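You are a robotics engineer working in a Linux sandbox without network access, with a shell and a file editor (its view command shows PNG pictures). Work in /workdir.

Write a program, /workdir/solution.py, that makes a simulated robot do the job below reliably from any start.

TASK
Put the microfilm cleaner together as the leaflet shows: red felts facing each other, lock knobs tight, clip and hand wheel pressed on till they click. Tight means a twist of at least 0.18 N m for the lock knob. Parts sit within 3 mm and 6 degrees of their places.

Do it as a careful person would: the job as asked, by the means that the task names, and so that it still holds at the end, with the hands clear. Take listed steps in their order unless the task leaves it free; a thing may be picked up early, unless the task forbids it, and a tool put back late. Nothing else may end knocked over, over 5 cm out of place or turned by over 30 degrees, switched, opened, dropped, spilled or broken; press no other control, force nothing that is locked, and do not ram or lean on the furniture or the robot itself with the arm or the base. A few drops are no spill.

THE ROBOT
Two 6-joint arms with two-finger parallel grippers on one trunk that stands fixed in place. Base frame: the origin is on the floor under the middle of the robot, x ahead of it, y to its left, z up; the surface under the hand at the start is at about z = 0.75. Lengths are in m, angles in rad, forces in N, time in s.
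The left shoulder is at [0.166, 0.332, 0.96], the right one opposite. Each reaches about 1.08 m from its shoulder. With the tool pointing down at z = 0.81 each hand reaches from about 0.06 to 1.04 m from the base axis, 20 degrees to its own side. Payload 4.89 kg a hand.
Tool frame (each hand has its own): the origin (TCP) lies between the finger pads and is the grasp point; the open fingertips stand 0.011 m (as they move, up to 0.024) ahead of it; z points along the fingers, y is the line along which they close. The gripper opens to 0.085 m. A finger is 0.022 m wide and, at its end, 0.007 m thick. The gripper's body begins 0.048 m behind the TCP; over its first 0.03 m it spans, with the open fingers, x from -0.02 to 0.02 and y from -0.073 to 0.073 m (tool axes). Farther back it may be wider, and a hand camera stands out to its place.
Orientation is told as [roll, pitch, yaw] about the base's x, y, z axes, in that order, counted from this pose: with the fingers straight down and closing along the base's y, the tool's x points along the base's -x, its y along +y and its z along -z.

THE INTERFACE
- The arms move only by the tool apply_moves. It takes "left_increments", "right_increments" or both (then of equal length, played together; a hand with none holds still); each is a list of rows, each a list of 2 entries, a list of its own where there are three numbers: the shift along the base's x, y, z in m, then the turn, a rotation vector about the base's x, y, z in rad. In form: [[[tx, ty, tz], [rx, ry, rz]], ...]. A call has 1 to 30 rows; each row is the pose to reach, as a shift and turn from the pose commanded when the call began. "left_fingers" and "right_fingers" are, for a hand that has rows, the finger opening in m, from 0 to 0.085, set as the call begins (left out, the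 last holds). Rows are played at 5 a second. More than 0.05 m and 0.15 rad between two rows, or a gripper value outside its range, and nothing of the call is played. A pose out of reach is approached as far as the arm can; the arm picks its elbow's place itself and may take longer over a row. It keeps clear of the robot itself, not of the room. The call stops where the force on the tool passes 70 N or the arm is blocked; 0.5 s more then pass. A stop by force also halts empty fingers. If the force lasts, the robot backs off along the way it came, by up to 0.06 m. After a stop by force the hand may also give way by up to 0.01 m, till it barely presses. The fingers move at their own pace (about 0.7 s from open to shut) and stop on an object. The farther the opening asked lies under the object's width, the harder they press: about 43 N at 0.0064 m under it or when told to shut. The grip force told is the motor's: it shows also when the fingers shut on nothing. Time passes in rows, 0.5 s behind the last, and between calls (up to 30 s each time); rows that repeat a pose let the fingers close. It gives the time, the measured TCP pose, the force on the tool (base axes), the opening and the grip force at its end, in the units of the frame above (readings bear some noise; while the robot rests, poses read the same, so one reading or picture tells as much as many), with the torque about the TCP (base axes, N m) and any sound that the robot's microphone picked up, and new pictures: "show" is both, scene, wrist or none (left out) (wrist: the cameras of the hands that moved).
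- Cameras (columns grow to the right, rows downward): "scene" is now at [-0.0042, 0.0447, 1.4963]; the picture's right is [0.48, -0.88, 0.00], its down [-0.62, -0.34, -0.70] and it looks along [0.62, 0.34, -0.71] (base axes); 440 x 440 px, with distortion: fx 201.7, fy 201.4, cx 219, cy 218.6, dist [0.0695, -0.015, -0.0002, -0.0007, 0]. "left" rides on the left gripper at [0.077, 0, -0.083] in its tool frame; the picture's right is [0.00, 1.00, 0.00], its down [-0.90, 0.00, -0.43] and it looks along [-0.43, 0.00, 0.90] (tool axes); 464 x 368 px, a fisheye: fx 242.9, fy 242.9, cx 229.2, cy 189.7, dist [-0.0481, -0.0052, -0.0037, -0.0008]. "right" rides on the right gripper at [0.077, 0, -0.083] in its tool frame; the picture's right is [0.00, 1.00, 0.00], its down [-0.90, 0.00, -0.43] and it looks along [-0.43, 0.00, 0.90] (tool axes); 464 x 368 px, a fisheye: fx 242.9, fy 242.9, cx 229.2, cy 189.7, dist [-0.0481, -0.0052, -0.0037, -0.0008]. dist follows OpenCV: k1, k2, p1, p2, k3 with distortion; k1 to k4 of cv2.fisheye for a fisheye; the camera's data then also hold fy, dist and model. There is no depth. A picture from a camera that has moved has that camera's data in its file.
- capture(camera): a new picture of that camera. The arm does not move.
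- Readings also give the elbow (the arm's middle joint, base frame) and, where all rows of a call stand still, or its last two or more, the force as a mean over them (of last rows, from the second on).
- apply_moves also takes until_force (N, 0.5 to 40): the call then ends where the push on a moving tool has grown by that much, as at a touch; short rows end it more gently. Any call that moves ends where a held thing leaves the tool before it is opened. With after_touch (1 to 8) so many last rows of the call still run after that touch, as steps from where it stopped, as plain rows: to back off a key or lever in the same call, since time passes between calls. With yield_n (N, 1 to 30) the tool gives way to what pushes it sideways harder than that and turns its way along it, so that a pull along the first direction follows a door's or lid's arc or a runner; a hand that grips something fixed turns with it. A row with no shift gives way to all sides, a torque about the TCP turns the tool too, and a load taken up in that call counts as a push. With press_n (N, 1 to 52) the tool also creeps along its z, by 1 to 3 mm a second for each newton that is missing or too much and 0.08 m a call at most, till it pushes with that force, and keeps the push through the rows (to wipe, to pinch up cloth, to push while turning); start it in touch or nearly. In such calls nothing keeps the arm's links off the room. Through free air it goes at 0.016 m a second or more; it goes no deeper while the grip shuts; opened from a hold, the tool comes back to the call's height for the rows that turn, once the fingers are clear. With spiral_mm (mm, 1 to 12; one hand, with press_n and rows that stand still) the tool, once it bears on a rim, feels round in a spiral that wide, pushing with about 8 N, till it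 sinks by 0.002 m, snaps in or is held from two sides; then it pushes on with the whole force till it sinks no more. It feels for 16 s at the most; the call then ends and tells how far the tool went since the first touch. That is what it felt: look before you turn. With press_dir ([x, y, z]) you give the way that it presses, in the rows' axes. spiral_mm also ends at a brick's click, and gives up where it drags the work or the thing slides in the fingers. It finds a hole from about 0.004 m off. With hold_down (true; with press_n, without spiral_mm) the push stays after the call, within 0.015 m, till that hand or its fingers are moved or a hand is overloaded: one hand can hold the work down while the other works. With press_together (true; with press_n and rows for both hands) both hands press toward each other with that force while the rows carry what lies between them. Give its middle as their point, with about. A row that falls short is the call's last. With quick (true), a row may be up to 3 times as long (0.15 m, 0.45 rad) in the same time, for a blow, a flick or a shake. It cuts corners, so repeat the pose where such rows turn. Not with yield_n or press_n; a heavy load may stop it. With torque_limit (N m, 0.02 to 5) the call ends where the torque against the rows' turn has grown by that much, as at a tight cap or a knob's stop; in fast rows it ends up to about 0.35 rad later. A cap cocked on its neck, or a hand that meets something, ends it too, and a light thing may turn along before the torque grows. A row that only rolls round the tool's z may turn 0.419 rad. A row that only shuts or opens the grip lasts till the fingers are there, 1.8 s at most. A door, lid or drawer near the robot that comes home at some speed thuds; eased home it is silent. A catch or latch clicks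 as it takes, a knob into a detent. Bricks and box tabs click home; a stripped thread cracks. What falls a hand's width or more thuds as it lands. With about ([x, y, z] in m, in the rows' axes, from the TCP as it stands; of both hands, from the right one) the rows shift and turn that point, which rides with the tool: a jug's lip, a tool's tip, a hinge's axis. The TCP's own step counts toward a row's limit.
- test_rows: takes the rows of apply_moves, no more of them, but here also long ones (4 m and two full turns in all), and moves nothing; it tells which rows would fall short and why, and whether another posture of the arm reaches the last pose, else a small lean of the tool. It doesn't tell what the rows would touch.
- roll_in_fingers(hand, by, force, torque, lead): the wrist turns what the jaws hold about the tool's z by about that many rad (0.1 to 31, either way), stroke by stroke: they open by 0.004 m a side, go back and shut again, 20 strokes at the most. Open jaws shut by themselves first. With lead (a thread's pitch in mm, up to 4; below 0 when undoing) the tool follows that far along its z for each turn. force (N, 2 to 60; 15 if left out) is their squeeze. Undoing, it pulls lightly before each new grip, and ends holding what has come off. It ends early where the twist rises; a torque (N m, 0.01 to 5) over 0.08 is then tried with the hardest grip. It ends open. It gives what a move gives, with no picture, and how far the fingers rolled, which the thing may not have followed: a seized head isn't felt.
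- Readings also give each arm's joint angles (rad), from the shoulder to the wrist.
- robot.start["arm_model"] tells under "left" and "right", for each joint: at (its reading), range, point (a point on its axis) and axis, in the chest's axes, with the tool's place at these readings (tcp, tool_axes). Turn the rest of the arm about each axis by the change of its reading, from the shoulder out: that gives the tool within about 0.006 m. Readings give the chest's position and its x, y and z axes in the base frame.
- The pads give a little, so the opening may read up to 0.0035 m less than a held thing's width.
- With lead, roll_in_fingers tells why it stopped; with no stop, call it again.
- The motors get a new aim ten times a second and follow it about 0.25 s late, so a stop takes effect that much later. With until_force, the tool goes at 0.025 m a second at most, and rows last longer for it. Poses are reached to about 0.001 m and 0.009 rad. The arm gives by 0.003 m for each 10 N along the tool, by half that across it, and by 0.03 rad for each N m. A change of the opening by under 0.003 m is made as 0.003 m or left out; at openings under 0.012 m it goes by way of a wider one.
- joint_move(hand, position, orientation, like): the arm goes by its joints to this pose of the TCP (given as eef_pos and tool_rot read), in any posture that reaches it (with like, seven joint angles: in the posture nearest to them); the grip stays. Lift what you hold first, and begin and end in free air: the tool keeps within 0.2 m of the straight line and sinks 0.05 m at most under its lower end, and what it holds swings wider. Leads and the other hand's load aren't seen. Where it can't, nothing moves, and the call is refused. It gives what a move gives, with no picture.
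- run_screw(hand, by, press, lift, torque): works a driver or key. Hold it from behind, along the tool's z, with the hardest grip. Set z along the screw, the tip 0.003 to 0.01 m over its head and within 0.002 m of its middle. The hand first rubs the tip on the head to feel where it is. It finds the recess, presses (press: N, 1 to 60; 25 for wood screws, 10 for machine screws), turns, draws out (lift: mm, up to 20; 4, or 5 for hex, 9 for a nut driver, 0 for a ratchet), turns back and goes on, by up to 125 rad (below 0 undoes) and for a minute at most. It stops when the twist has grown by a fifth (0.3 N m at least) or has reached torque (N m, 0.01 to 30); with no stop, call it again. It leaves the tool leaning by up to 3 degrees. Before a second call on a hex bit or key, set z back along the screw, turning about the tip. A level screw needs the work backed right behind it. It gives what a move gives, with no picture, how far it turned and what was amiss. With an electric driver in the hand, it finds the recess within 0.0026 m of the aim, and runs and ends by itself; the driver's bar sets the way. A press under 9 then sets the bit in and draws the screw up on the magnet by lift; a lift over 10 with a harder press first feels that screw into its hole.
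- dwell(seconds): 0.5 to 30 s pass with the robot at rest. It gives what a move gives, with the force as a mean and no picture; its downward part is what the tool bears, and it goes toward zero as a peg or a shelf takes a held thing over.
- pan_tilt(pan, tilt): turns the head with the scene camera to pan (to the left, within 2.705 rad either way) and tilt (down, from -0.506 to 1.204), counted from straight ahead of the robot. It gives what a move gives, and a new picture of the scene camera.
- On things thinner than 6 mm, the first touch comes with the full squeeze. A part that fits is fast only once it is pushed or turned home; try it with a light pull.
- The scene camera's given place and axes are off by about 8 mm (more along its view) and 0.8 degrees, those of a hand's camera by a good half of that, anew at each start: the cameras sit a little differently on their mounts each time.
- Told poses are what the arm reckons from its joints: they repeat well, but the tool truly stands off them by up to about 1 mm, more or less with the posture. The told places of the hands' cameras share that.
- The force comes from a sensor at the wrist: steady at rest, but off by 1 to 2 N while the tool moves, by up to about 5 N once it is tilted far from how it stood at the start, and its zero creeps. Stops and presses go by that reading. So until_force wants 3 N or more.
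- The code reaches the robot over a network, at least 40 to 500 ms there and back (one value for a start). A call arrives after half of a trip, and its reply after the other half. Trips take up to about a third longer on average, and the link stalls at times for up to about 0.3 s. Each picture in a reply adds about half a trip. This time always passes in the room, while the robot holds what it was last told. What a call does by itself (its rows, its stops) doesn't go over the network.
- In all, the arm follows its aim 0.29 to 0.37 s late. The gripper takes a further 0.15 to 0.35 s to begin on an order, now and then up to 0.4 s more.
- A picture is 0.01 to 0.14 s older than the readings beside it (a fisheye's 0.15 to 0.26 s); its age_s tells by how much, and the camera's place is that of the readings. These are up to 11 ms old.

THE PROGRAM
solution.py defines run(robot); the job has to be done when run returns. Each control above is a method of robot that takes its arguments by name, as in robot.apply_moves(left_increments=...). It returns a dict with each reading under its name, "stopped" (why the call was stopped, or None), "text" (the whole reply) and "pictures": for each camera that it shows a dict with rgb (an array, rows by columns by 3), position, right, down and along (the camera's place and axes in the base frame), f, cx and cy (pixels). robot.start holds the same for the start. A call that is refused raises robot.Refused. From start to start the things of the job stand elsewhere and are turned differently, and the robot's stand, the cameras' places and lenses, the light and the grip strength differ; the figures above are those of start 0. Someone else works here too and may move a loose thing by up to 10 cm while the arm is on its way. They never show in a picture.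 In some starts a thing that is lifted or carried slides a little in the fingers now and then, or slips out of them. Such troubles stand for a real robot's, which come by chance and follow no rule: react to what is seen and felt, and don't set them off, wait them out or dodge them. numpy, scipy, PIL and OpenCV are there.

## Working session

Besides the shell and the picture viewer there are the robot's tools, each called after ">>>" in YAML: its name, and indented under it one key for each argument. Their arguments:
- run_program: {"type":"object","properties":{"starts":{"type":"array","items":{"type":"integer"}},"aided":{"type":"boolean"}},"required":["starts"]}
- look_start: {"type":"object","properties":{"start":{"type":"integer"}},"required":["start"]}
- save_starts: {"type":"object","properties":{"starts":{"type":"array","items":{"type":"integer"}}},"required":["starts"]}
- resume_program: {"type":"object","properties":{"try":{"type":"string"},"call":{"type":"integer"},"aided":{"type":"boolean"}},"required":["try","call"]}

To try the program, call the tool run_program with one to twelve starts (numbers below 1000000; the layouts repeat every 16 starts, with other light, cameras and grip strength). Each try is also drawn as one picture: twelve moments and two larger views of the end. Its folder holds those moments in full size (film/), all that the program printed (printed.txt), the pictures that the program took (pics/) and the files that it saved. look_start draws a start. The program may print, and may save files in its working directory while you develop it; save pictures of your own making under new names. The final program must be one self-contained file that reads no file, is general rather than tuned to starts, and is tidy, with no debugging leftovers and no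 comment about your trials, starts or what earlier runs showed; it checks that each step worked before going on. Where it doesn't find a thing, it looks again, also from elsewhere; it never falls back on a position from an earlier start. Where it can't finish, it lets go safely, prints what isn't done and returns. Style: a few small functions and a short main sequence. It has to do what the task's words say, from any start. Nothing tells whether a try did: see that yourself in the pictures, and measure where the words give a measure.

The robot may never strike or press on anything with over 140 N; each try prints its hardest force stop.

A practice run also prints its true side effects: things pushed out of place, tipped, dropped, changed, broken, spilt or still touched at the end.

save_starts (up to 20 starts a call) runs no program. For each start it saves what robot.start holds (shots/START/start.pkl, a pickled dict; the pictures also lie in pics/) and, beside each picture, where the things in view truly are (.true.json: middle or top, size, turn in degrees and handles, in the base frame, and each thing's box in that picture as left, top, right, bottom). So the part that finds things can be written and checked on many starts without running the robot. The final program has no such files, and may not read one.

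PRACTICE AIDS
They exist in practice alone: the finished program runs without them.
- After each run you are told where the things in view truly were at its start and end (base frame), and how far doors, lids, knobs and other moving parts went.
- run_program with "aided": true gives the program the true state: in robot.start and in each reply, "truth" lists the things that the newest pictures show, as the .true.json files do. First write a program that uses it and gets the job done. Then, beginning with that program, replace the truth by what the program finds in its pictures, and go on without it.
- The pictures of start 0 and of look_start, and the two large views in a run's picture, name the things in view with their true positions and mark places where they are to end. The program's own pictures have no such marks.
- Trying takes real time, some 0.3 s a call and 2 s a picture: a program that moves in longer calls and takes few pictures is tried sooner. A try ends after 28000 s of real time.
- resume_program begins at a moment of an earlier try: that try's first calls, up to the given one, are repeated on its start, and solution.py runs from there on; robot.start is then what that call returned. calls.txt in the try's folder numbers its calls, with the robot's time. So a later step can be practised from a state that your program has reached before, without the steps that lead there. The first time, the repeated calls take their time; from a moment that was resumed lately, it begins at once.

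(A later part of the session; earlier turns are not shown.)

```bash
cd /workdir; ls; ls src dev runs; wc -l src/*.py; cat src/a_model.py src/b_arm.py
```

```text
dev
lay.py
pics
runs
shots
solution.py
src
start0
dev:
base.py
c1.py
c2.py
c3.py
cal0.py
cal010.pkl
cal3.npy
cam.py
d.py
e1.py
e2.py
e3.py
e4.py
e5.py
e6.py
e7.py
f1.py
f2.py
f3.py
f4.py
f5.py
fake.py
g1.py
g2.py
g3.py
g4.py
g5.py
g6.py
g7.py
h1.py
lays.pkl
lays.py
m1.py
m2.py
m3.py
m4.py
m5.py
m6.py
m7.py
meas.py
mk.py
p1.py
p2.py
rec.py
s1.py
s2.py
sub.py
t.py
t1.py
t2.py
truth.py
v1.py
v2.py
v3.py
v4.py
v5.py
vw.py
x

runs:
002_start1
003_start3
004_start3
005_start3
006_start3
007_start3
008_start3
009_start3
010_start16
010_start17
010_start18
010_start19
010_start20
010_start21
010_start22
010_start23
010_start24
010_start25
010_start26
010_start27
011_start32
011_start35
011_start40
012_start48
012_start49
012_start50
012_start51
012_start52
012_start53
012_start54
012_start55
012_start56
012_start57
012_start58
012_start59
013_start64
013_start65
013_start66
013_start67
014_start64
015_start68
015_start69
015_start70
015_start71
015_start72
015_start73
015_start74
015_start75
015_start76
015_start77
015_start78
015_start79
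016_start68

src:
a_model.py
b_arm.py
c_view.py
d_deck.py
e_fit.py
f_find.py
g_look.py
h_take.py
i_steps.py
j_main.py
  213 src/a_model.py
  188 src/b_arm.py
   71 src/c_view.py
  120 src/d_deck.py
   75 src/e_fit.py
  233 src/f_find.py
  114 src/g_look.py
  194 src/h_take.py
  161 src/i_steps.py
   52 src/j_main.py
 1421 total
"""Puts the microfilm cleaner together with the left arm, in the order of the leaflet.

Poses are 4 x 4 matrices in the base frame. The hand's frame sits at the TCP, with z up the
fingers, y along their closing line and the camera on the -x side. A part's frame sits in the
middle of its foot. The deck's frame sits in the middle of its top, x towards the leaflet.
"""
from collections import Counter, namedtuple
from contextlib import suppress
from copy import copy
from functools import cached_property, lru_cache
from itertools import islice, product

import cv2
import numpy as np
from scipy.ndimage import gaussian_filter1d
from scipy.optimize import least_squares
from scipy.spatial.transform import Rotation

MM = 0.001
PI = np.pi
TABLE_Z = 0.75
DECK_HEIGHT = 0.03
THREAD_PITCH = 1 * MM
TIGHT = 0.27        # N m: the twist of 0.18 that is asked for, with a margin
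MOST_TRIES = 12     # for one step


class Trouble(Exception):
    """A step did not work."""


# ---------------------------------------------------------------- geometry

def pose(x=0.0, y=0.0, z=0.0, yaw=0.0, pitch=0.0, roll=0.0):
    """A pose, or an array of poses if the arguments are arrays."""
    values = np.stack(np.broadcast_arrays(x, y, z, roll, pitch, yaw), -1)
    T = np.zeros(values.shape[:-1] + (4, 4))
    T[..., :3, :3] = Rotation.from_euler('xyz', values[..., 3:]).as_matrix()
    T[..., :3, 3], T[..., 3, 3] = values[..., :3], 1
    return T


def apply(T, points):
    return np.asarray(points) @ T[:3, :3].T + T[:3, 3]


def inverse(T):
    return np.linalg.inv(T)


def raised(T, dz):
    return pose(z=dz) @ T


def turned(T, axis, angle):
    """T turned about the plumb line through another pose."""
    centre = pose(*axis[:3, 3])
    return centre @ pose(yaw=angle) @ inverse(centre) @ T


def wrap(angle):
    return (angle + PI) % (2 * PI) - PI


def yaw_of(T):
    return np.arctan2(T[1, 0] - T[0, 1], T[0, 0] + T[1, 1])


def tilt_of(T):
    return np.arccos(np.clip(T[2, 2], -1, 1))


def apart(A, B):
    return np.linalg.norm(A[:3, 3] - B[:3, 3])


def unit(v):
    return v / (np.linalg.norm(v, axis=-1, keepdims=True) + 1e-12)


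def grid(xs, ys, zs=(0.0,)):
    return np.stack(np.meshgrid(xs, ys, zs, indexing='ij'), -1).reshape(-1, 3)


Solid = namedtuple('Solid', 'round centre half colour')


def box(dx, dy, z0, z1, colour=None, x=0.0, y=0.0):
    """An upright box, given in mm."""
    return Solid(False, np.array([x, y, (z0 + z1) / 2]) * MM, np.array([dx, dy, z1 - z0]) * MM / 2, colour)


def disc(d, z0, z1, colour=None, x=0.0, y=0.0):
    """An upright cylinder, given in mm."""
    return box(d, d, z0, z1, colour, x, y)._replace(round=True)


def distance(solids, points):
    """Signed distance from points to the nearest of the solids."""
    nearest = np.inf
    for s in solids:
        q = np.abs(points - s.centre)
        if s.round:
            q = np.stack([np.hypot(q[..., 0], q[..., 1]), q[..., 2]], -1) - s.half[1:]
        else:
            q = q - s.half
        nearest = np.minimum(nearest, np.linalg.norm(np.maximum(q, 0), axis=-1) + np.minimum(q.max(-1), 0))
    return nearest


def outline(s, end, n):
    """The polygon of a solid's foot (end -1) or top (end 1)."""
    a = np.arange(n) * 2 * PI / n
    ring = np.c_[np.cos(a), np.sin(a)]
    return s.centre + s.half * np.c_[ring if s.round else ring / np.abs(ring).max(1, keepdims=True), np.full(n, end)]


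def rim(s, z, n):
    """Points round a solid's side at height z, clear of its corners, with their outward normals."""
    if s.round:
        a = (np.arange(n) + 0.5) * 2 * PI / n
        normal = np.c_[np.cos(a), np.sin(a), 0 * a]
        points = normal * s.half
    else:
        normal = np.repeat([[1, 0, 0], [0, 1, 0], [-1, 0, 0], [0, -1, 0]], n // 4, 0).astype(float)
        along = np.tile(np.linspace(-0.75, 0.75, n // 4), 4)[:, None] * np.cross([0, 0, 1], normal)
        points = (normal + along) * s.half
    return points + [s.centre[0], s.centre[1], z], normal


# ---------------------------------------------------------------- the kit

# grip_z: the TCP's height over the foot in a grip; symmetry: how many turns about its axis leave
# the part as it was (0: any); reversible: whether it is the same upside down
Kind = namedtuple('Kind', 'solids holes grip_z symmetry reversible')
KINDS = {
    'film platter': Kind([disc(25.2, 3, 38, 'grey'), disc(22.6, 38, 39, 'grey'), disc(100.6, 0, 3, 'grey')],
                         [box(8.3, 8.3, 0, 39)], 37 * MM, 4, False),
    'film roll': Kind([disc(57, 0.5, 34.5, 'dark'), disc(33, 0, 35, 'grey')], [disc(25.6, 0, 35)], 35 * MM, 0, True),
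    'empty core': Kind([disc(50, 0, 35, 'yellow')], [disc(25.6, 0, 35)], 35 * MM, 0, True),
    'lock knob': Kind([disc(32, 0.5, 15.3, 'brass'), disc(26.2, 0, 18.5, 'brass')], [disc(7, 0, 9)], 28 * MM, 0, False),
    'felt pad block': Kind([box(15.6, 30.2, 0, 40.3, 'grey', x=-2.2), box(4.4, 28.3, 0.6, 40, 'red', x=7.8)],
                           [], 46 * MM, 1, True),
    'pad clip': Kind([box(96, 28, 0, 12, 'orange')],
                     [disc(6.5, 0, 12, x=37), disc(6.5, 0, 12, x=-37)], 27 * MM, 2, True),
    'dust roller': Kind([disc(34, 0, 39, 'blue')], [disc(8.4, 0, 39)], 38 * MM, 0, True),
    'guide roller': Kind([disc(24, 40, 41, 'grey'), disc(20, 1.5, 40, 'grey'), disc(24.4, 0.5, 1.5, 'grey')],
                         [disc(6.2, 0.5, 41)], 40 * MM, 0, True),
    'hand wheel': Kind([disc(50.4, 1.8, 16.6, 'red'), disc(45, 0, 19.8, 'red'), disc(8.5, 19.8, 40, 'dark', x=16)],
                       [], 27 * MM, 1, False),
}

DECK = [box(180, 320, -30, 0), box(50, 39, 0, 8, x=-54, y=5),
        disc(11, 0, 47.5, x=33, y=85), disc(11, 0, 47.5, x=33, y=-85),
        disc(11, 0, 50, x=-54, y=42), disc(11, 0, 50, x=-54, y=-32),
        disc(7.5, 0, 39, x=-54, y=110), disc(5.5, 0, 39, x=-54, y=-70), disc(7, 0, 18, x=-54, y=-126)]
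FILM_PATH = np.array([[26.4, 113.9], [-53.9, 129.2], [-68.1, 123], [-73, 110.1], [-54, 25], [-54, -15],
                      [-67, -70], [-59.9, -81.9], [20, -107.6]]) * MM

# The leaflet is a tent card; its frame lies in the sloping face, x up from the middle of its foot.
LEAFLET_SLOPE = pose(pitch=-np.radians(63))
LEAFLET = [box(297, 420, -300, 0, x=148.5)]
DIVIDER = [box(1000, 3000, -30, 1000, x=500)]

# seat: the part's place in the deck's frame; entry: how far above that it meets its pin or slot;
# rest: how far above it the part stops till it is screwed or pressed home
Step = namedtuple('Step', 'words name seat entry rest')


def make_step(words, name, x, y, z, top, yaw=0, rest=0):
    return Step(words, name, pose(x * MM, y * MM, z * MM, np.radians(yaw)), (top - z) * MM, rest * MM)


STEPS = [
    make_step('feed platter', 'film platter', 33, 85, 3, 47.5),
    make_step('take-up platter', 'film platter', 33, -85, 3, 47.5),
    make_step('film roll', 'film roll', 33, 85, 6, 47.5),
    make_step('empty core', 'empty core', 33, -85, 6, 47.5),
    make_step('feed lock knob', 'lock knob', 33, 85, 42, 47.5, rest=5.5),
    make_step('take-up lock knob', 'lock knob', 33, -85, 42, 47.5, rest=5.5),
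    make_step('far felt', 'felt pad block', -43.6, 5, 0, 8, yaw=180),
    make_step('near felt', 'felt pad block', -64.4, 5, 0, 8),
    make_step('pad clip', 'pad clip', -54, 5, 41, 50, yaw=90, rest=2),
    make_step('dust roller', 'dust roller', -54, 110, 3, 39),
    make_step('guide roller', 'guide roller', -54, -70, 3, 39),
    make_step('hand wheel', 'hand wheel', -54, -126, 3, 18, yaw=-90, rest=2),
]


class Part:
    """One part of the kit, where it was last seen, and how well it showed there."""

    def __init__(self, name, T, score=1.0):
        self.name, self.kind, self.T, self.score = name, KINDS[name], T, score
        self.hull = np.vstack([outline(s, end, 16) for s in self.kind.solids for end in (-1, 1)])
        self.height = self.hull[:, 2].max()
        self.radius = np.hypot(self.hull[:, 0], self.hull[:, 1]).max()
        self.views = []     # the pictures that its pose rests on
        self.grasp = self.width = self.step = None

    def middle(self):
        return apply(self.T, [0, 0, self.height / 2])

    def flipped(self, T):
        return T @ pose(z=self.height, roll=PI)

    def resting(self, T, level=TABLE_Z):
        """T raised or lowered till the part's lowest point lies at this level."""
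        return raised(T, level - apply(T, self.hull)[:, 2].min())

    def overlaps(self, other):
        return min(distance(a.kind.solids, apply(inverse(a.T) @ b.T, np.vstack([b.hull, b.hull.mean(0)]))).min()
                   for a, b in ((self, other), (other, self))) < 0


# ---------------------------------------------------------------- the arm

ROLL_LIMIT = 2.8     # of the last joint
STRETCH = 0.803      # of upper arm and forearm together, short of a straight elbow
BERTH = 0.013        # kept round hand and load in free air
PAD = 0.015          # from the TCP down to where the pads take a part
OPEN = 0.085
CAMERA = np.array([-0.077, 0.0, 0.083])


def tip_depth(opening):
    """How far the fingertips stand below the TCP."""
    return np.sqrt(0.05715 ** 2 - (opening / 2 - 0.005) ** 2) - 0.0321


@lru_cache(None)
def hand_balls(opening):
    """Rows of x, y, z, radius that fill the hand, in its own frame."""
    w, tip = opening / 2 / MM, -tip_depth(opening) / MM
    half = [(x, w + 3.5, tip + 3.5, 3.5) for x in (-7.5, 0, 7.5)]
    half += [(x, w + 6.5, tip + z, 6.5) for x in (-4.5, 4.5) for z in (13, 23, 33)]
    half += [(0, w + 13, tip + 52, 15), (0, (w + 68) / 2, tip + 65, 20), (0, 50, 66, 20), (0, 35, 85, 25)]
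    body = [(0, 0, 75, 28), (0, 0, 110, 42), (0, 0, 150, 42), (0, 0, 190, 46), (0, 0, 242, 60),
            (-50, 0, 100, 26), (-76, 0, 96, 28), (34, 0, 112, 20)]
    return np.array(half + [(x, -y, z, r) for x, y, z, r in half] + body) * MM


class Hand:
    """The left arm with its gripper and camera."""

    def __init__(self, robot):
        self.robot, self.reply = robot, robot.start
        self.base = np.add(robot.start['chest position'], robot.start['arm_model']['left']['point'][0])
        self.aim = self.measured()
        self.mount = np.zeros(6)
        self.fast = False       # whether the part in work has clicked home or come tight

    def measured(self):
        roll, pitch, yaw = self.reply['left_tool_rot']
        return pose(*self.reply['left_eef_pos'], yaw, pitch, roll)

    def opening(self):
        return self.reply['left_opening']

    def heading(self, T):
        """The direction of the arm's plane when the hand is at T."""
        x, y = (apply(T, [0, 0, 0.242]) - self.base)[:2]
        return np.arctan2(y, x) + np.arcsin(min(1, 0.134 / np.hypot(x, y)))

    def roll(self, T):
        """The angle of the last joint when the hand is at T."""
        heading = self.heading(T)
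        return np.arctan2(*np.array([-np.sin(heading), np.cos(heading)]) @ T[:2, :2])

    def balls(self, T, opening):
        """Rows of x, y, z, radius that fill wrist, forearm and hand at T; the first is the wrist's first joint."""
        heading, roll, hand = self.heading(T), self.roll(T), hand_balls(opening)
        second = apply(T, [-0.1 * np.cos(roll), 0.1 * np.sin(roll), 0.242])
        first = second + 0.127 * np.array([-np.sin(heading), np.cos(heading), 0])
        forearm = first - 0.08 * unit(first - self.base)
        arm = [[*first, 0.062], [*(first + second) / 2, 0.05], [*second, 0.062], [*forearm, 0.055]]
        return np.vstack([arm, np.c_[apply(T, hand[:, :3]), hand[:, 3]]])

    def between(self, A, B, step=0.04, turn=0.135):
        """Poses from A to B, turning the way round that the last joint allows."""
        yaws = [self.heading(T) + self.roll(T) for T in (A, B)]
        leans = [Rotation.from_matrix((T @ pose(yaw=-yaw))[:3, :3]).as_rotvec() for T, yaw in zip((A, B), yaws)]
        angle = np.linalg.norm(leans[1] - leans[0]) + abs(yaws[1] - yaws[0])
        t = np.linspace(0, 1, int(max(apart(A, B) / step, angle / turn)) + 2)[1:]
        poses = pose(*(A[:3, 3] + np.outer(t, (B - A)[:3, 3])).T, yaws[0] + t * (yaws[1] - yaws[0]))
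        poses[:, :3, :3] = Rotation.from_rotvec(leans[0] + np.outer(t, leans[1] - leans[0])).as_matrix() @ poses[:, :3, :3]
        return list(poses)

    def play(self, poses, opening=None, **options):
        """Moves through the poses; tells whether the move was stopped."""
        if opening is not None:
            options['left_fingers'] = float(min(opening, OPEN))
        for i in range(0, len(poses), 30):
            rows = [[(T - self.aim)[:3, 3].tolist(),
                     Rotation.from_matrix(T[:3, :3] @ self.aim[:3, :3].T).as_rotvec().tolist()]
                    for T in poses[i:i + 30]]
            self.reply = self.robot.apply_moves(left_increments=rows, **options)
            self.fast |= 'snap' in str(self.reply.get('heard'))
            self.aim = self.measured() if self.reply['stopped'] or 'press_n' in options else poses[i:i + 30][-1]
            if self.reply['stopped']:
                return True
        return False

    def move(self, T, opening=None, step=0.04, turn=0.135, **options):
        return self.play(self.between(self.aim, T, step, turn), opening, **options)

    def feel(self, T, force=6):
        """Moves gently to T; tells whether something stopped the hand."""
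        return self.move(T, step=0.004, until_force=force)

    def follow(self, corners, opening=None):
        """Moves through free air from corner to corner."""
        poses = [self.aim]
        for T in corners:
            if not np.allclose(T, poses[-1], atol=1e-4):
                poses += self.between(poses[-1], T, 0.045, 0.14)
        if self.play(poses[1:] + poses[-1:], opening):
            raise Trouble(f'the arm was {self.reply["stopped"]}')

    def grip(self, opening):
        self.play([self.aim], opening)
        return self.opening()

    def look(self):
        picture = self.robot.capture(camera='left')['pictures']['left']
        return View(picture, self.mount, self.measured(), self.opening())


class Bench:
    """What is known to stand on the table, and the hand's way among it."""

    def __init__(self, hand):
        self.hand = hand
        self.deck = self.leaflet = self.divider = None
        self.loose, self.fitted = [], []
        self.trail = {}         # for each step that was begun, its part as last known
        self.load = None        # the part that the fingers carry

    def steps_left(self):
        return [step for step in STEPS if not any(part.step is step for part in self.fitted)]

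    def gaps(self, balls, without=None):
        """The room round each ball; leaflet and divider are given a wider berth than the kit."""
        things = [(self.leaflet, LEAFLET, 0.006), (self.divider, DIVIDER, 0.006), (self.deck, DECK, 0)]
        things += [(p.T, p.kind.solids, 0) for p in self.loose + self.fitted if p not in (without, self.load)]
        gaps = [distance(solids, apply(inverse(T), balls[..., :3])) - berth for T, solids, berth in things]
        return np.min(gaps, 0) - balls[..., 3]

    def swept(self, poses, opening):
        """For each pose, the balls that fill the arm and its load."""
        hull = apply(inverse(self.load.grasp), self.load.hull) if self.load else np.zeros((0, 3))
        return np.array([np.vstack([self.hand.balls(T, opening), np.c_[apply(T, hull), 0 * hull[:, 0]]]) for T in poses])

    def clearance(self, balls, without=None):
        """The least room of each set of balls, to the end of the arm's reach too; a little is enough over the table."""
        span = np.linalg.norm(balls[..., 0, :3] - self.hand.base, axis=-1)
        table = 4 * ((balls[..., 2] - balls[..., 3]).min(-1) - TABLE_Z - MM)
        return np.min([self.gaps(balls, without).min(-1), table, 2 * (STRETCH - span), span - 0.2], 0)

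    def room(self, poses, opening, without=None):
        """The least room that the arm has at these poses."""
        turn = ROLL_LIMIT - max(abs(self.hand.roll(T)) for T in poses)
        return min(turn, self.clearance(self.swept(poses, opening), without).min())

    def above(self, T, opening):
        """The lowest pose straight over T from which the hand can move off sideways or shut."""
        poses = [raised(T, dz) for dz in np.arange(0.01, 0.12, 0.005)]
        balls = np.hstack([self.swept(poses, opening), self.swept(poses, opening if self.load else 0)])
        room = self.clearance(balls).clip(max=BERTH)
        room[(balls[..., 2] - balls[..., 3]).min(1) < TABLE_Z + 0.05] = -1
        return poses[np.argmax(room > room.max() - MM)]

    def route(self, goal, back, opening, berth):
        """A way to the goal, drawn back towards the robot so far, that rises only where it must."""
        start, hand = self.hand.aim, self.hand
        corners = [start] + [pose(*-back * self.deck[:3, 0]) @ T for T in (start, goal)] * (back > 0) + [goal]
        poses = np.array([start] + [T for A, B in zip(corners, corners[1:]) for T in hand.between(A, B, 0.022)])
        places = poses[:, :3, 3].copy()
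        if self.load:
            poses[:, 2, 3] = places[:, 2].min()
        rises = np.arange(0, 0.16, 0.008)
        room = self.clearance(self.swept(poses, opening) + rises[:, None, None, None] * [0, 0, 1, 0]).clip(max=berth)
        need = rises[np.argmax(room > room.max(0) - MM, 0)] + poses[:, 2, 3]
        need[[0, -1]] = places[[0, -1], 2]
        way = np.cumsum(np.r_[0, np.linalg.norm(np.diff(places, axis=0), axis=1).clip(0.01)])
        poses[:, 2, 3] = (need - np.abs(way[:, None] - way)).max(1)
        room = min(BERTH, self.room(poses[1:], opening))
        return list(poses), room, poses[:, 2, 3].max() + back / 5 - 30 * room

    def travel(self, goal, opening=None):
        """Takes the hand to the goal by a clear way."""
        width = max(self.hand.opening(), opening or 0)
        routes = []
        for berth, back in product((BERTH, BERTH / 2), (0, 0.08, 0.16, 0.26)):
            routes.append(self.route(goal, back, width, berth))
            poses, room, _ = min(routes, key=lambda route: route[2])
            if room > berth - MM and max(T[2, 3] for T in poses) < max(goal[2, 3], self.hand.aim[2, 3]) + 0.03:
                break
        if room < min(0, self.room([self.hand.aim], width)):
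            raise Trouble('there is no clear way for the hand')
        self.hand.follow(poses[::1 if self.load else 2] + [goal], opening)
```

```bash
cd /workdir; cat src/c_view.py src/d_deck.py src/e_fit.py
```

```text
# ---------------------------------------------------------------- pictures

class View:
    """A picture of the hand's fisheye camera; mount corrects the camera's told place and axes."""

    def __init__(self, picture, mount, hand, opening):
        self.rgb = picture['rgb'].astype(np.float32)
        self.focal = np.array([picture['f'], picture['fy']])
        self.centre = np.array([picture['cx'], picture['cy']])
        self.bend = np.r_[np.asarray(picture['dist'])[::-1], 1]
        u, _, v = np.linalg.svd(np.array([picture['right'], picture['down'], picture['along']]).T)
        self.told = np.array(picture['position']), u @ v
        self.hand = hand
        self.clear = self.remount(mount).open_view(opening)

    def remount(self, mount):
        place, axes = self.told
        self.place, self.axes = place + axes @ mount[:3], axes @ Rotation.from_rotvec(mount[3:]).as_matrix()
        return self

    def project(self, points):
        q = (points - self.place) @ self.axes
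        side = np.hypot(q[..., :1], q[..., 1:2]) + 1e-12
        angle = np.arctan2(side, q[..., 2:]).clip(0, 1.3)
        return q[..., :2] * (angle * np.polyval(self.bend, angle ** 2) / side) * self.focal + self.centre

    def paint(self, mask, T, solids, value=0):
        """Fills the mask where the solids show."""
        for s in solids:
            low, high = (self.project(apply(T, outline(s, end, 48))).round().astype(np.int32) for end in (-1, 1))
            for polygon in (low, high, *np.stack([low, high, np.roll(high, 1, 0), np.roll(low, 1, 0)], 1)):
                cv2.fillPoly(mask, [polygon], value)

    def open_view(self, opening):
        """One at the pixels that show the room, zero at the rim and where the hand itself shows."""
        w, tip = opening / 2 / MM, -tip_depth(opening) / MM
        hand = [box(56, 50, 60, 80)]
        for side in (-1, 1):
            hand += [box(23, 9, tip - 1, tip + 38, y=side * (w + 3.7)),
                     box(24, 14, tip + 20, tip + 40, y=side * (w + 12)),
                     box(40, 34, tip + 44, 80, y=side * (w + 10)),
                     box(26, 50 - w / 2, tip + 55, 85, y=side * (w / 4 + 50))]
        mask = np.zeros(self.rgb.shape[:2], np.float32)
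        cv2.circle(mask, self.centre.astype(int).tolist(), int(0.92 * self.focal[0]), 1, -1)
        self.paint(mask, self.hand, hand)
        return np.pad(mask[3:-3, 3:-3], 3)

    def blocked(self, points):
        return sample(self.clear, self.project(points)) < 0.99

    @cached_property
    def balanced(self):
        """The picture with the table in its usual brown; a colour cast is weaker in the highlights."""
        pixels = self.rgb[self.clear > 0]
        r, g, _ = pixels.T
        gains = np.float32([85, 64, 55]) / np.median(pixels[(r > 1.05 * g) & (r < 1.8 * g) & (g > 25)], 0)
        return self.rgb * (gains / np.sqrt(gains[1])) ** (1 - 0.65 * (self.rgb / 255) ** 2)


def sample(image, pixels):
    """The image's values at these pixels; zero outside it."""
    flat = pixels.reshape(-1, 2).astype(np.float32)
    rows = np.resize(flat, (len(flat) // 1024 + 1, 1024, 2))
    values = cv2.remap(image, rows, None, cv2.INTER_LINEAR)
    return values.reshape(-1, *image.shape[2:])[:len(flat)].reshape(pixels.shape[:-1] + image.shape[2:])


def blur(image, width):
    return cv2.GaussianBlur(image, (0, 0), width)


# ---------------------------------------------------------------- finding the deck

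def spot_deck(view):
    """The deck's rough pose (up to a half turn) from its teal top, and how well it shows."""
    cell = 0.005
    spots = grid(0.1 + cell * np.arange(220), -0.6 + cell * np.arange(360), [TABLE_Z + DECK_HEIGHT])
    r, g, b = sample(blur(view.balanced, 1), view.project(spots)).T
    teal = (g + b - 2 * r) / (r + g + b + 30)
    vote = (np.clip(teal / 0.08, -1, 1) * (r + g + b > 90)).astype(np.float32).reshape(220, 360)
    offsets = grid(*[np.arange(-44, 45) * cell] * 2).reshape(89, 89, 3)
    best = (0, None)
    for yaw in np.radians(np.arange(-90, 90, 3)):
        edge = distance(DECK[:1], apply(pose(z=-0.015, yaw=-yaw), offsets))
        kernel = ((edge < 0) - 1.0 * ((edge >= 0) & (edge < 0.025))) / (edge < 0).sum()
        score = cv2.filter2D(vote, -1, kernel.astype(np.float32), borderType=cv2.BORDER_CONSTANT)
        if score.max() > best[0]:
            best = score.max(), pose(*spots[score.argmax()], yaw)
    return best


def path_points():
    """Points along the film path that is printed on the deck, with its direction there."""
    points, along = [], []
    for a, b in zip(FILM_PATH, FILM_PATH[1:]):
        length = np.linalg.norm(b - a)
        for s in np.arange(3 * MM, length - 2 * MM, 3 * MM):
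            points.append([*a + (b - a) * s / length, 0])
            along.append([*(b - a) / length, 0])
    return np.array(points), np.array(along)


def best_match(view, image, points, weights, poses, reach, step):
    """The score and the pose, shifted on a level grid, at which the points gather most from the image."""
    shifts = grid(*[np.arange(-reach, reach + step / 2, step)] * 2)[:, None]
    scores = np.array([sample(image, view.project(apply(T, points) + shifts)) @ weights for T in poses])
    i, j = np.unravel_index(scores.argmax(), scores.shape)
    return scores[i, j], pose(*shifts[j, 0]) @ poses[i]


def path_match(view, poses):
    """The deck pose near one of these at which the printed path lies on thin bright lines."""
    lines = cv2.morphologyEx(blur(view.rgb[..., 0], 0.7), cv2.MORPH_TOPHAT, np.ones((5, 5)))
    points = path_points()[0][::2]
    return best_match(view, lines.clip(0, 25), points, np.ones(len(points)), poses, 20 * MM, MM)[1]


def profiles(view, image, points, along, reach):
    """Picture values across a line at its points: pixels, normals, offsets and the values."""
    pixels = view.project(points)
    tangent = unit(view.project(points + 0.1 * MM * along) - pixels)
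    normal = tangent[:, ::-1] * [1, -1]
    offsets = np.arange(-reach, reach + 0.1, 0.25)
    spots = (pixels[:, None, None] + normal[:, None, None] * offsets[:, None, None]
             + tangent[:, None, None] * np.array([[-1], [0], [1]]))
    return pixels, normal, offsets, sample(image, spots).mean(2)


def peaks(response, offsets):
    """Place and height of each row's highest peak; the height is zero if it lies at an end."""
    at = response.argmax(1)
    i = at.clip(1, len(offsets) - 2)
    a, b, c = (response[np.arange(len(i)), i + k] for k in (-1, 0, 1))
    return offsets[i] + 0.125 * ((c - a) / (2 * b - a - c + 1e-9)).clip(-1, 1), b * (at == i)


def path_marks(view, deck, reach):
    """Where the printed path shows in the picture: points of the deck, their pixels and normals."""
    points, along = path_points()
    pixels, normal, offsets, values = profiles(view, view.rgb[..., 0], apply(deck, points),
                                               along @ deck[:3, :3].T, reach + 2.5)
    values = gaussian_filter1d(values, 2.5, axis=1)
    left, middle, right = values[:, :-20], values[:, 10:-10], values[:, 20:]
    shift, height = peaks(middle - (left + right) / 2, offsets[10:-10])
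    good = (height > 6) & ((middle - np.maximum(left, right)).max(1) > 0.7 * height)
    return points[good], (pixels + normal * shift[:, None])[good], normal[good]


def calibrate(views, deck):
    """Fits the camera's mount and the deck's pose to the printed path in all views."""
    guesses = [path_match(view, [deck]) for view in views]
    x = np.zeros(10)

    def misses(x):
        T = deck @ pose(*x[6:])
        return np.concatenate([((view.remount(x[:6]).project(apply(T, points)) - pixels) * normal).sum(1)
                               for view, (points, pixels, normal) in zip(views, marks)] + [x[:6] * 20, x[8:9] * 2000])

    for reach in (4, 3, 2, 1.5):
        marks = [path_marks(view, T, reach) for view, T in zip(views, guesses)]
        x = least_squares(misses, x, loss='soft_l1', f_scale=0.15, x_scale=MM).x
        left = np.abs(misses(x))
        guesses = [deck @ pose(*x[6:])] * len(views)
    return x[:6], guesses[0], (left < 0.4).sum() / (len(views) * len(path_points()[0]))


def find_leaflet(view, deck):
    """The pose of the leaflet's sloping face, from its bright outline."""
    foot, side = np.linspace(-0.2, 0.2, 21), np.linspace(0.01, 0.15, 10)
    border = np.vstack([grid([0], foot), grid(side, [-0.21]), grid(side, [0.21])])
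    inward = np.repeat([(1, 0, 0), (0, 1, 0), (0, -1, 0)], [len(foot), len(side), len(side)], 0)
    weights, T = np.repeat([1, -1], len(border)), deck @ pose(0.13, 0, -DECK_HEIGHT) @ LEAFLET_SLOPE
    for reach, step, turn in ((0.08, 5 * MM, 0.03), (0.005, MM, 0.006)):
        points = np.vstack([border + inward * (step + MM), border - inward * (step + MM)])
        poses = [turned(T, T, k * turn) for k in range(-5, 6)]
        T = best_match(view, np.log(view.rgb[..., 1] + 20), points, weights, poses, reach, step)[1]
    return T


def find_divider(views, deck):
    """The pose of the wall behind the deck, from where the brown table top ends."""
    depths = np.arange(0.3, 0.6, 2 * MM)
    spots = apply(deck, grid(depths, np.r_[-0.55:-0.26:0.01, 0.26:0.55:0.01], [-DECK_HEIGHT]))
    drop = 0
    for view in views:
        r, g, _ = sample(view.balanced, view.project(spots)).T
        brown = np.where(view.blocked(spots), np.nan, np.clip((r - g) / (r + g + 20), 0, 0.15)).reshape(len(depths), -1)
        drop = drop + np.nansum(brown[:-4] - brown[4:], 1)
    return deck @ pose(depths[np.argmax(drop) + 2])


# ---------------------------------------------------------------- measuring a part

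def edge_points(view, kind, T):
    """Points on the edges that a part at T shows the camera, and their directions, in its own frame."""
    eye, up = apply(inverse(T), view.place), np.array([0, 0, 1.0])
    points, along = [], []
    for s, end in product(kind.solids + kind.holes, (-1, 1)):
        p, normal = rim(s, s.centre[2] + end * s.half[2], 48 if s.half[0] > 0.01 else 20)
        side, cap = ((eye - p) * normal).sum(1) > 0, end * (eye[2] - p[:, 2]) > 0
        shown = cap if s.colour is None or s.half[2] < 0.6 * MM else (side != cap) | (cap & (s.half[2] > 4 * MM))
        points.append(p[shown])
        along.append(np.cross(up, normal[shown]))
    for s in kind.solids:
        x, y = (eye - s.centre)[:2]
        if s.round:
            a = np.arctan2(y, x) + np.array([-1, 1]) * np.arccos(min(1, s.half[0] / np.hypot(x, y)))
            corners = np.c_[np.cos(a), np.sin(a)][:2 * (np.hypot(x, y) > 2 * s.half[0])]
        else:
            corners = [c for c in product((-1, 1), repeat=2) if np.any(np.multiply(c, (x, y)) > s.half[:2])]
        for corner, z in product(corners, np.linspace(-0.7, 0.7, int(s.half[2] / (3 * MM)))):
            points.append([s.centre + s.half * [*corner, z]])
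            along.append([up])
    points, along = np.vstack(points), np.vstack(along)
    sight = points + np.arange(1, 60, 2)[:, None, None] * MM * unit(eye - points)
    seen = (distance(kind.solids, sight).min(0) > -0.3 * MM) & ~view.blocked(apply(T, points))
    return points[seen], along[seen]


def edge_marks(view, kind, T, reach):
    """The picture's edges next to the part's: points of the part, their pixels, normals and weights."""
    points, along = edge_points(view, kind, T)
    pixels, normal, offsets, values = profiles(view, view.rgb, apply(T, points), along @ T[:3, :3].T, reach + 2)
    slope = np.linalg.norm(gaussian_filter1d(values, 2.5, axis=1, order=1), axis=2)[:, 4:-4]
    slope *= 2 / np.sqrt(values.mean((1, 2)) + 10)[:, None]
    shift, height = peaks(slope / (1 + (offsets[4:-4] / (2 * reach + 2)) ** 2), offsets[4:-4])
    return points, pixels + normal * shift[:, None], normal, np.clip(height / 0.6 - 0.4, 0, 1)


def fit(part, views, spread, axes=np.eye(4), reaches=(4, 4, 2.5, 2.5, 1.5, 1.5)):
    """The part's pose that best lays its edges on the pictures', and the share of them that match.

    spread says how far it may be off in x, y, z, yaw, pitch and roll, counted in the given axes.
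    """
    pivot = axes.copy()
    pivot[:3, 3] = part.middle()
    local, x = inverse(pivot) @ part.T, np.zeros(6)

    def placed(x):
        return pivot @ pose(*x * spread) @ local

    def misses(x):
        T = placed(x)
        return np.concatenate([((view.project(apply(T, points)) - pixels) * normal).sum(1)
                               for view, (points, pixels, normal, _) in zip(views, marks)])

    for reach in reaches:
        marks = [edge_marks(view, part.kind, placed(x), reach) for view in views]
        weight = np.concatenate([m[3] for m in marks])
        if len(weight) < 10:
            return part.T, 0.0
        miss, change = misses(x), np.zeros(6)
        slopes = np.stack([misses(x + d) - miss for d in np.eye(6) * 0.01], 1) / 0.01
        for _ in range(4):
            w = weight / (1 + ((miss + slopes @ change) / (0.35 * reach)) ** 2)
            change = -np.linalg.solve(slopes.T * w @ slopes + np.eye(6), slopes.T @ (w * miss) + x)
        x = x + change
    return placed(x), float(np.mean((np.abs(misses(x)) < 1) & (weight > 0.2)))


ON_TABLE = np.array([0.01, 0.01, 0.0003, 0.3, 0, 0])
FREE = np.array([0.01, 0.01, 0.01, 0.3, 0.3, 0.3])
ON_PIN = np.array([0.01, 0.01, 0.003, 0.3, 0, 0])
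IN_HAND = np.array([0.0007, 0.0005, 0.001, 0.005, 0.015, 0.005])
```

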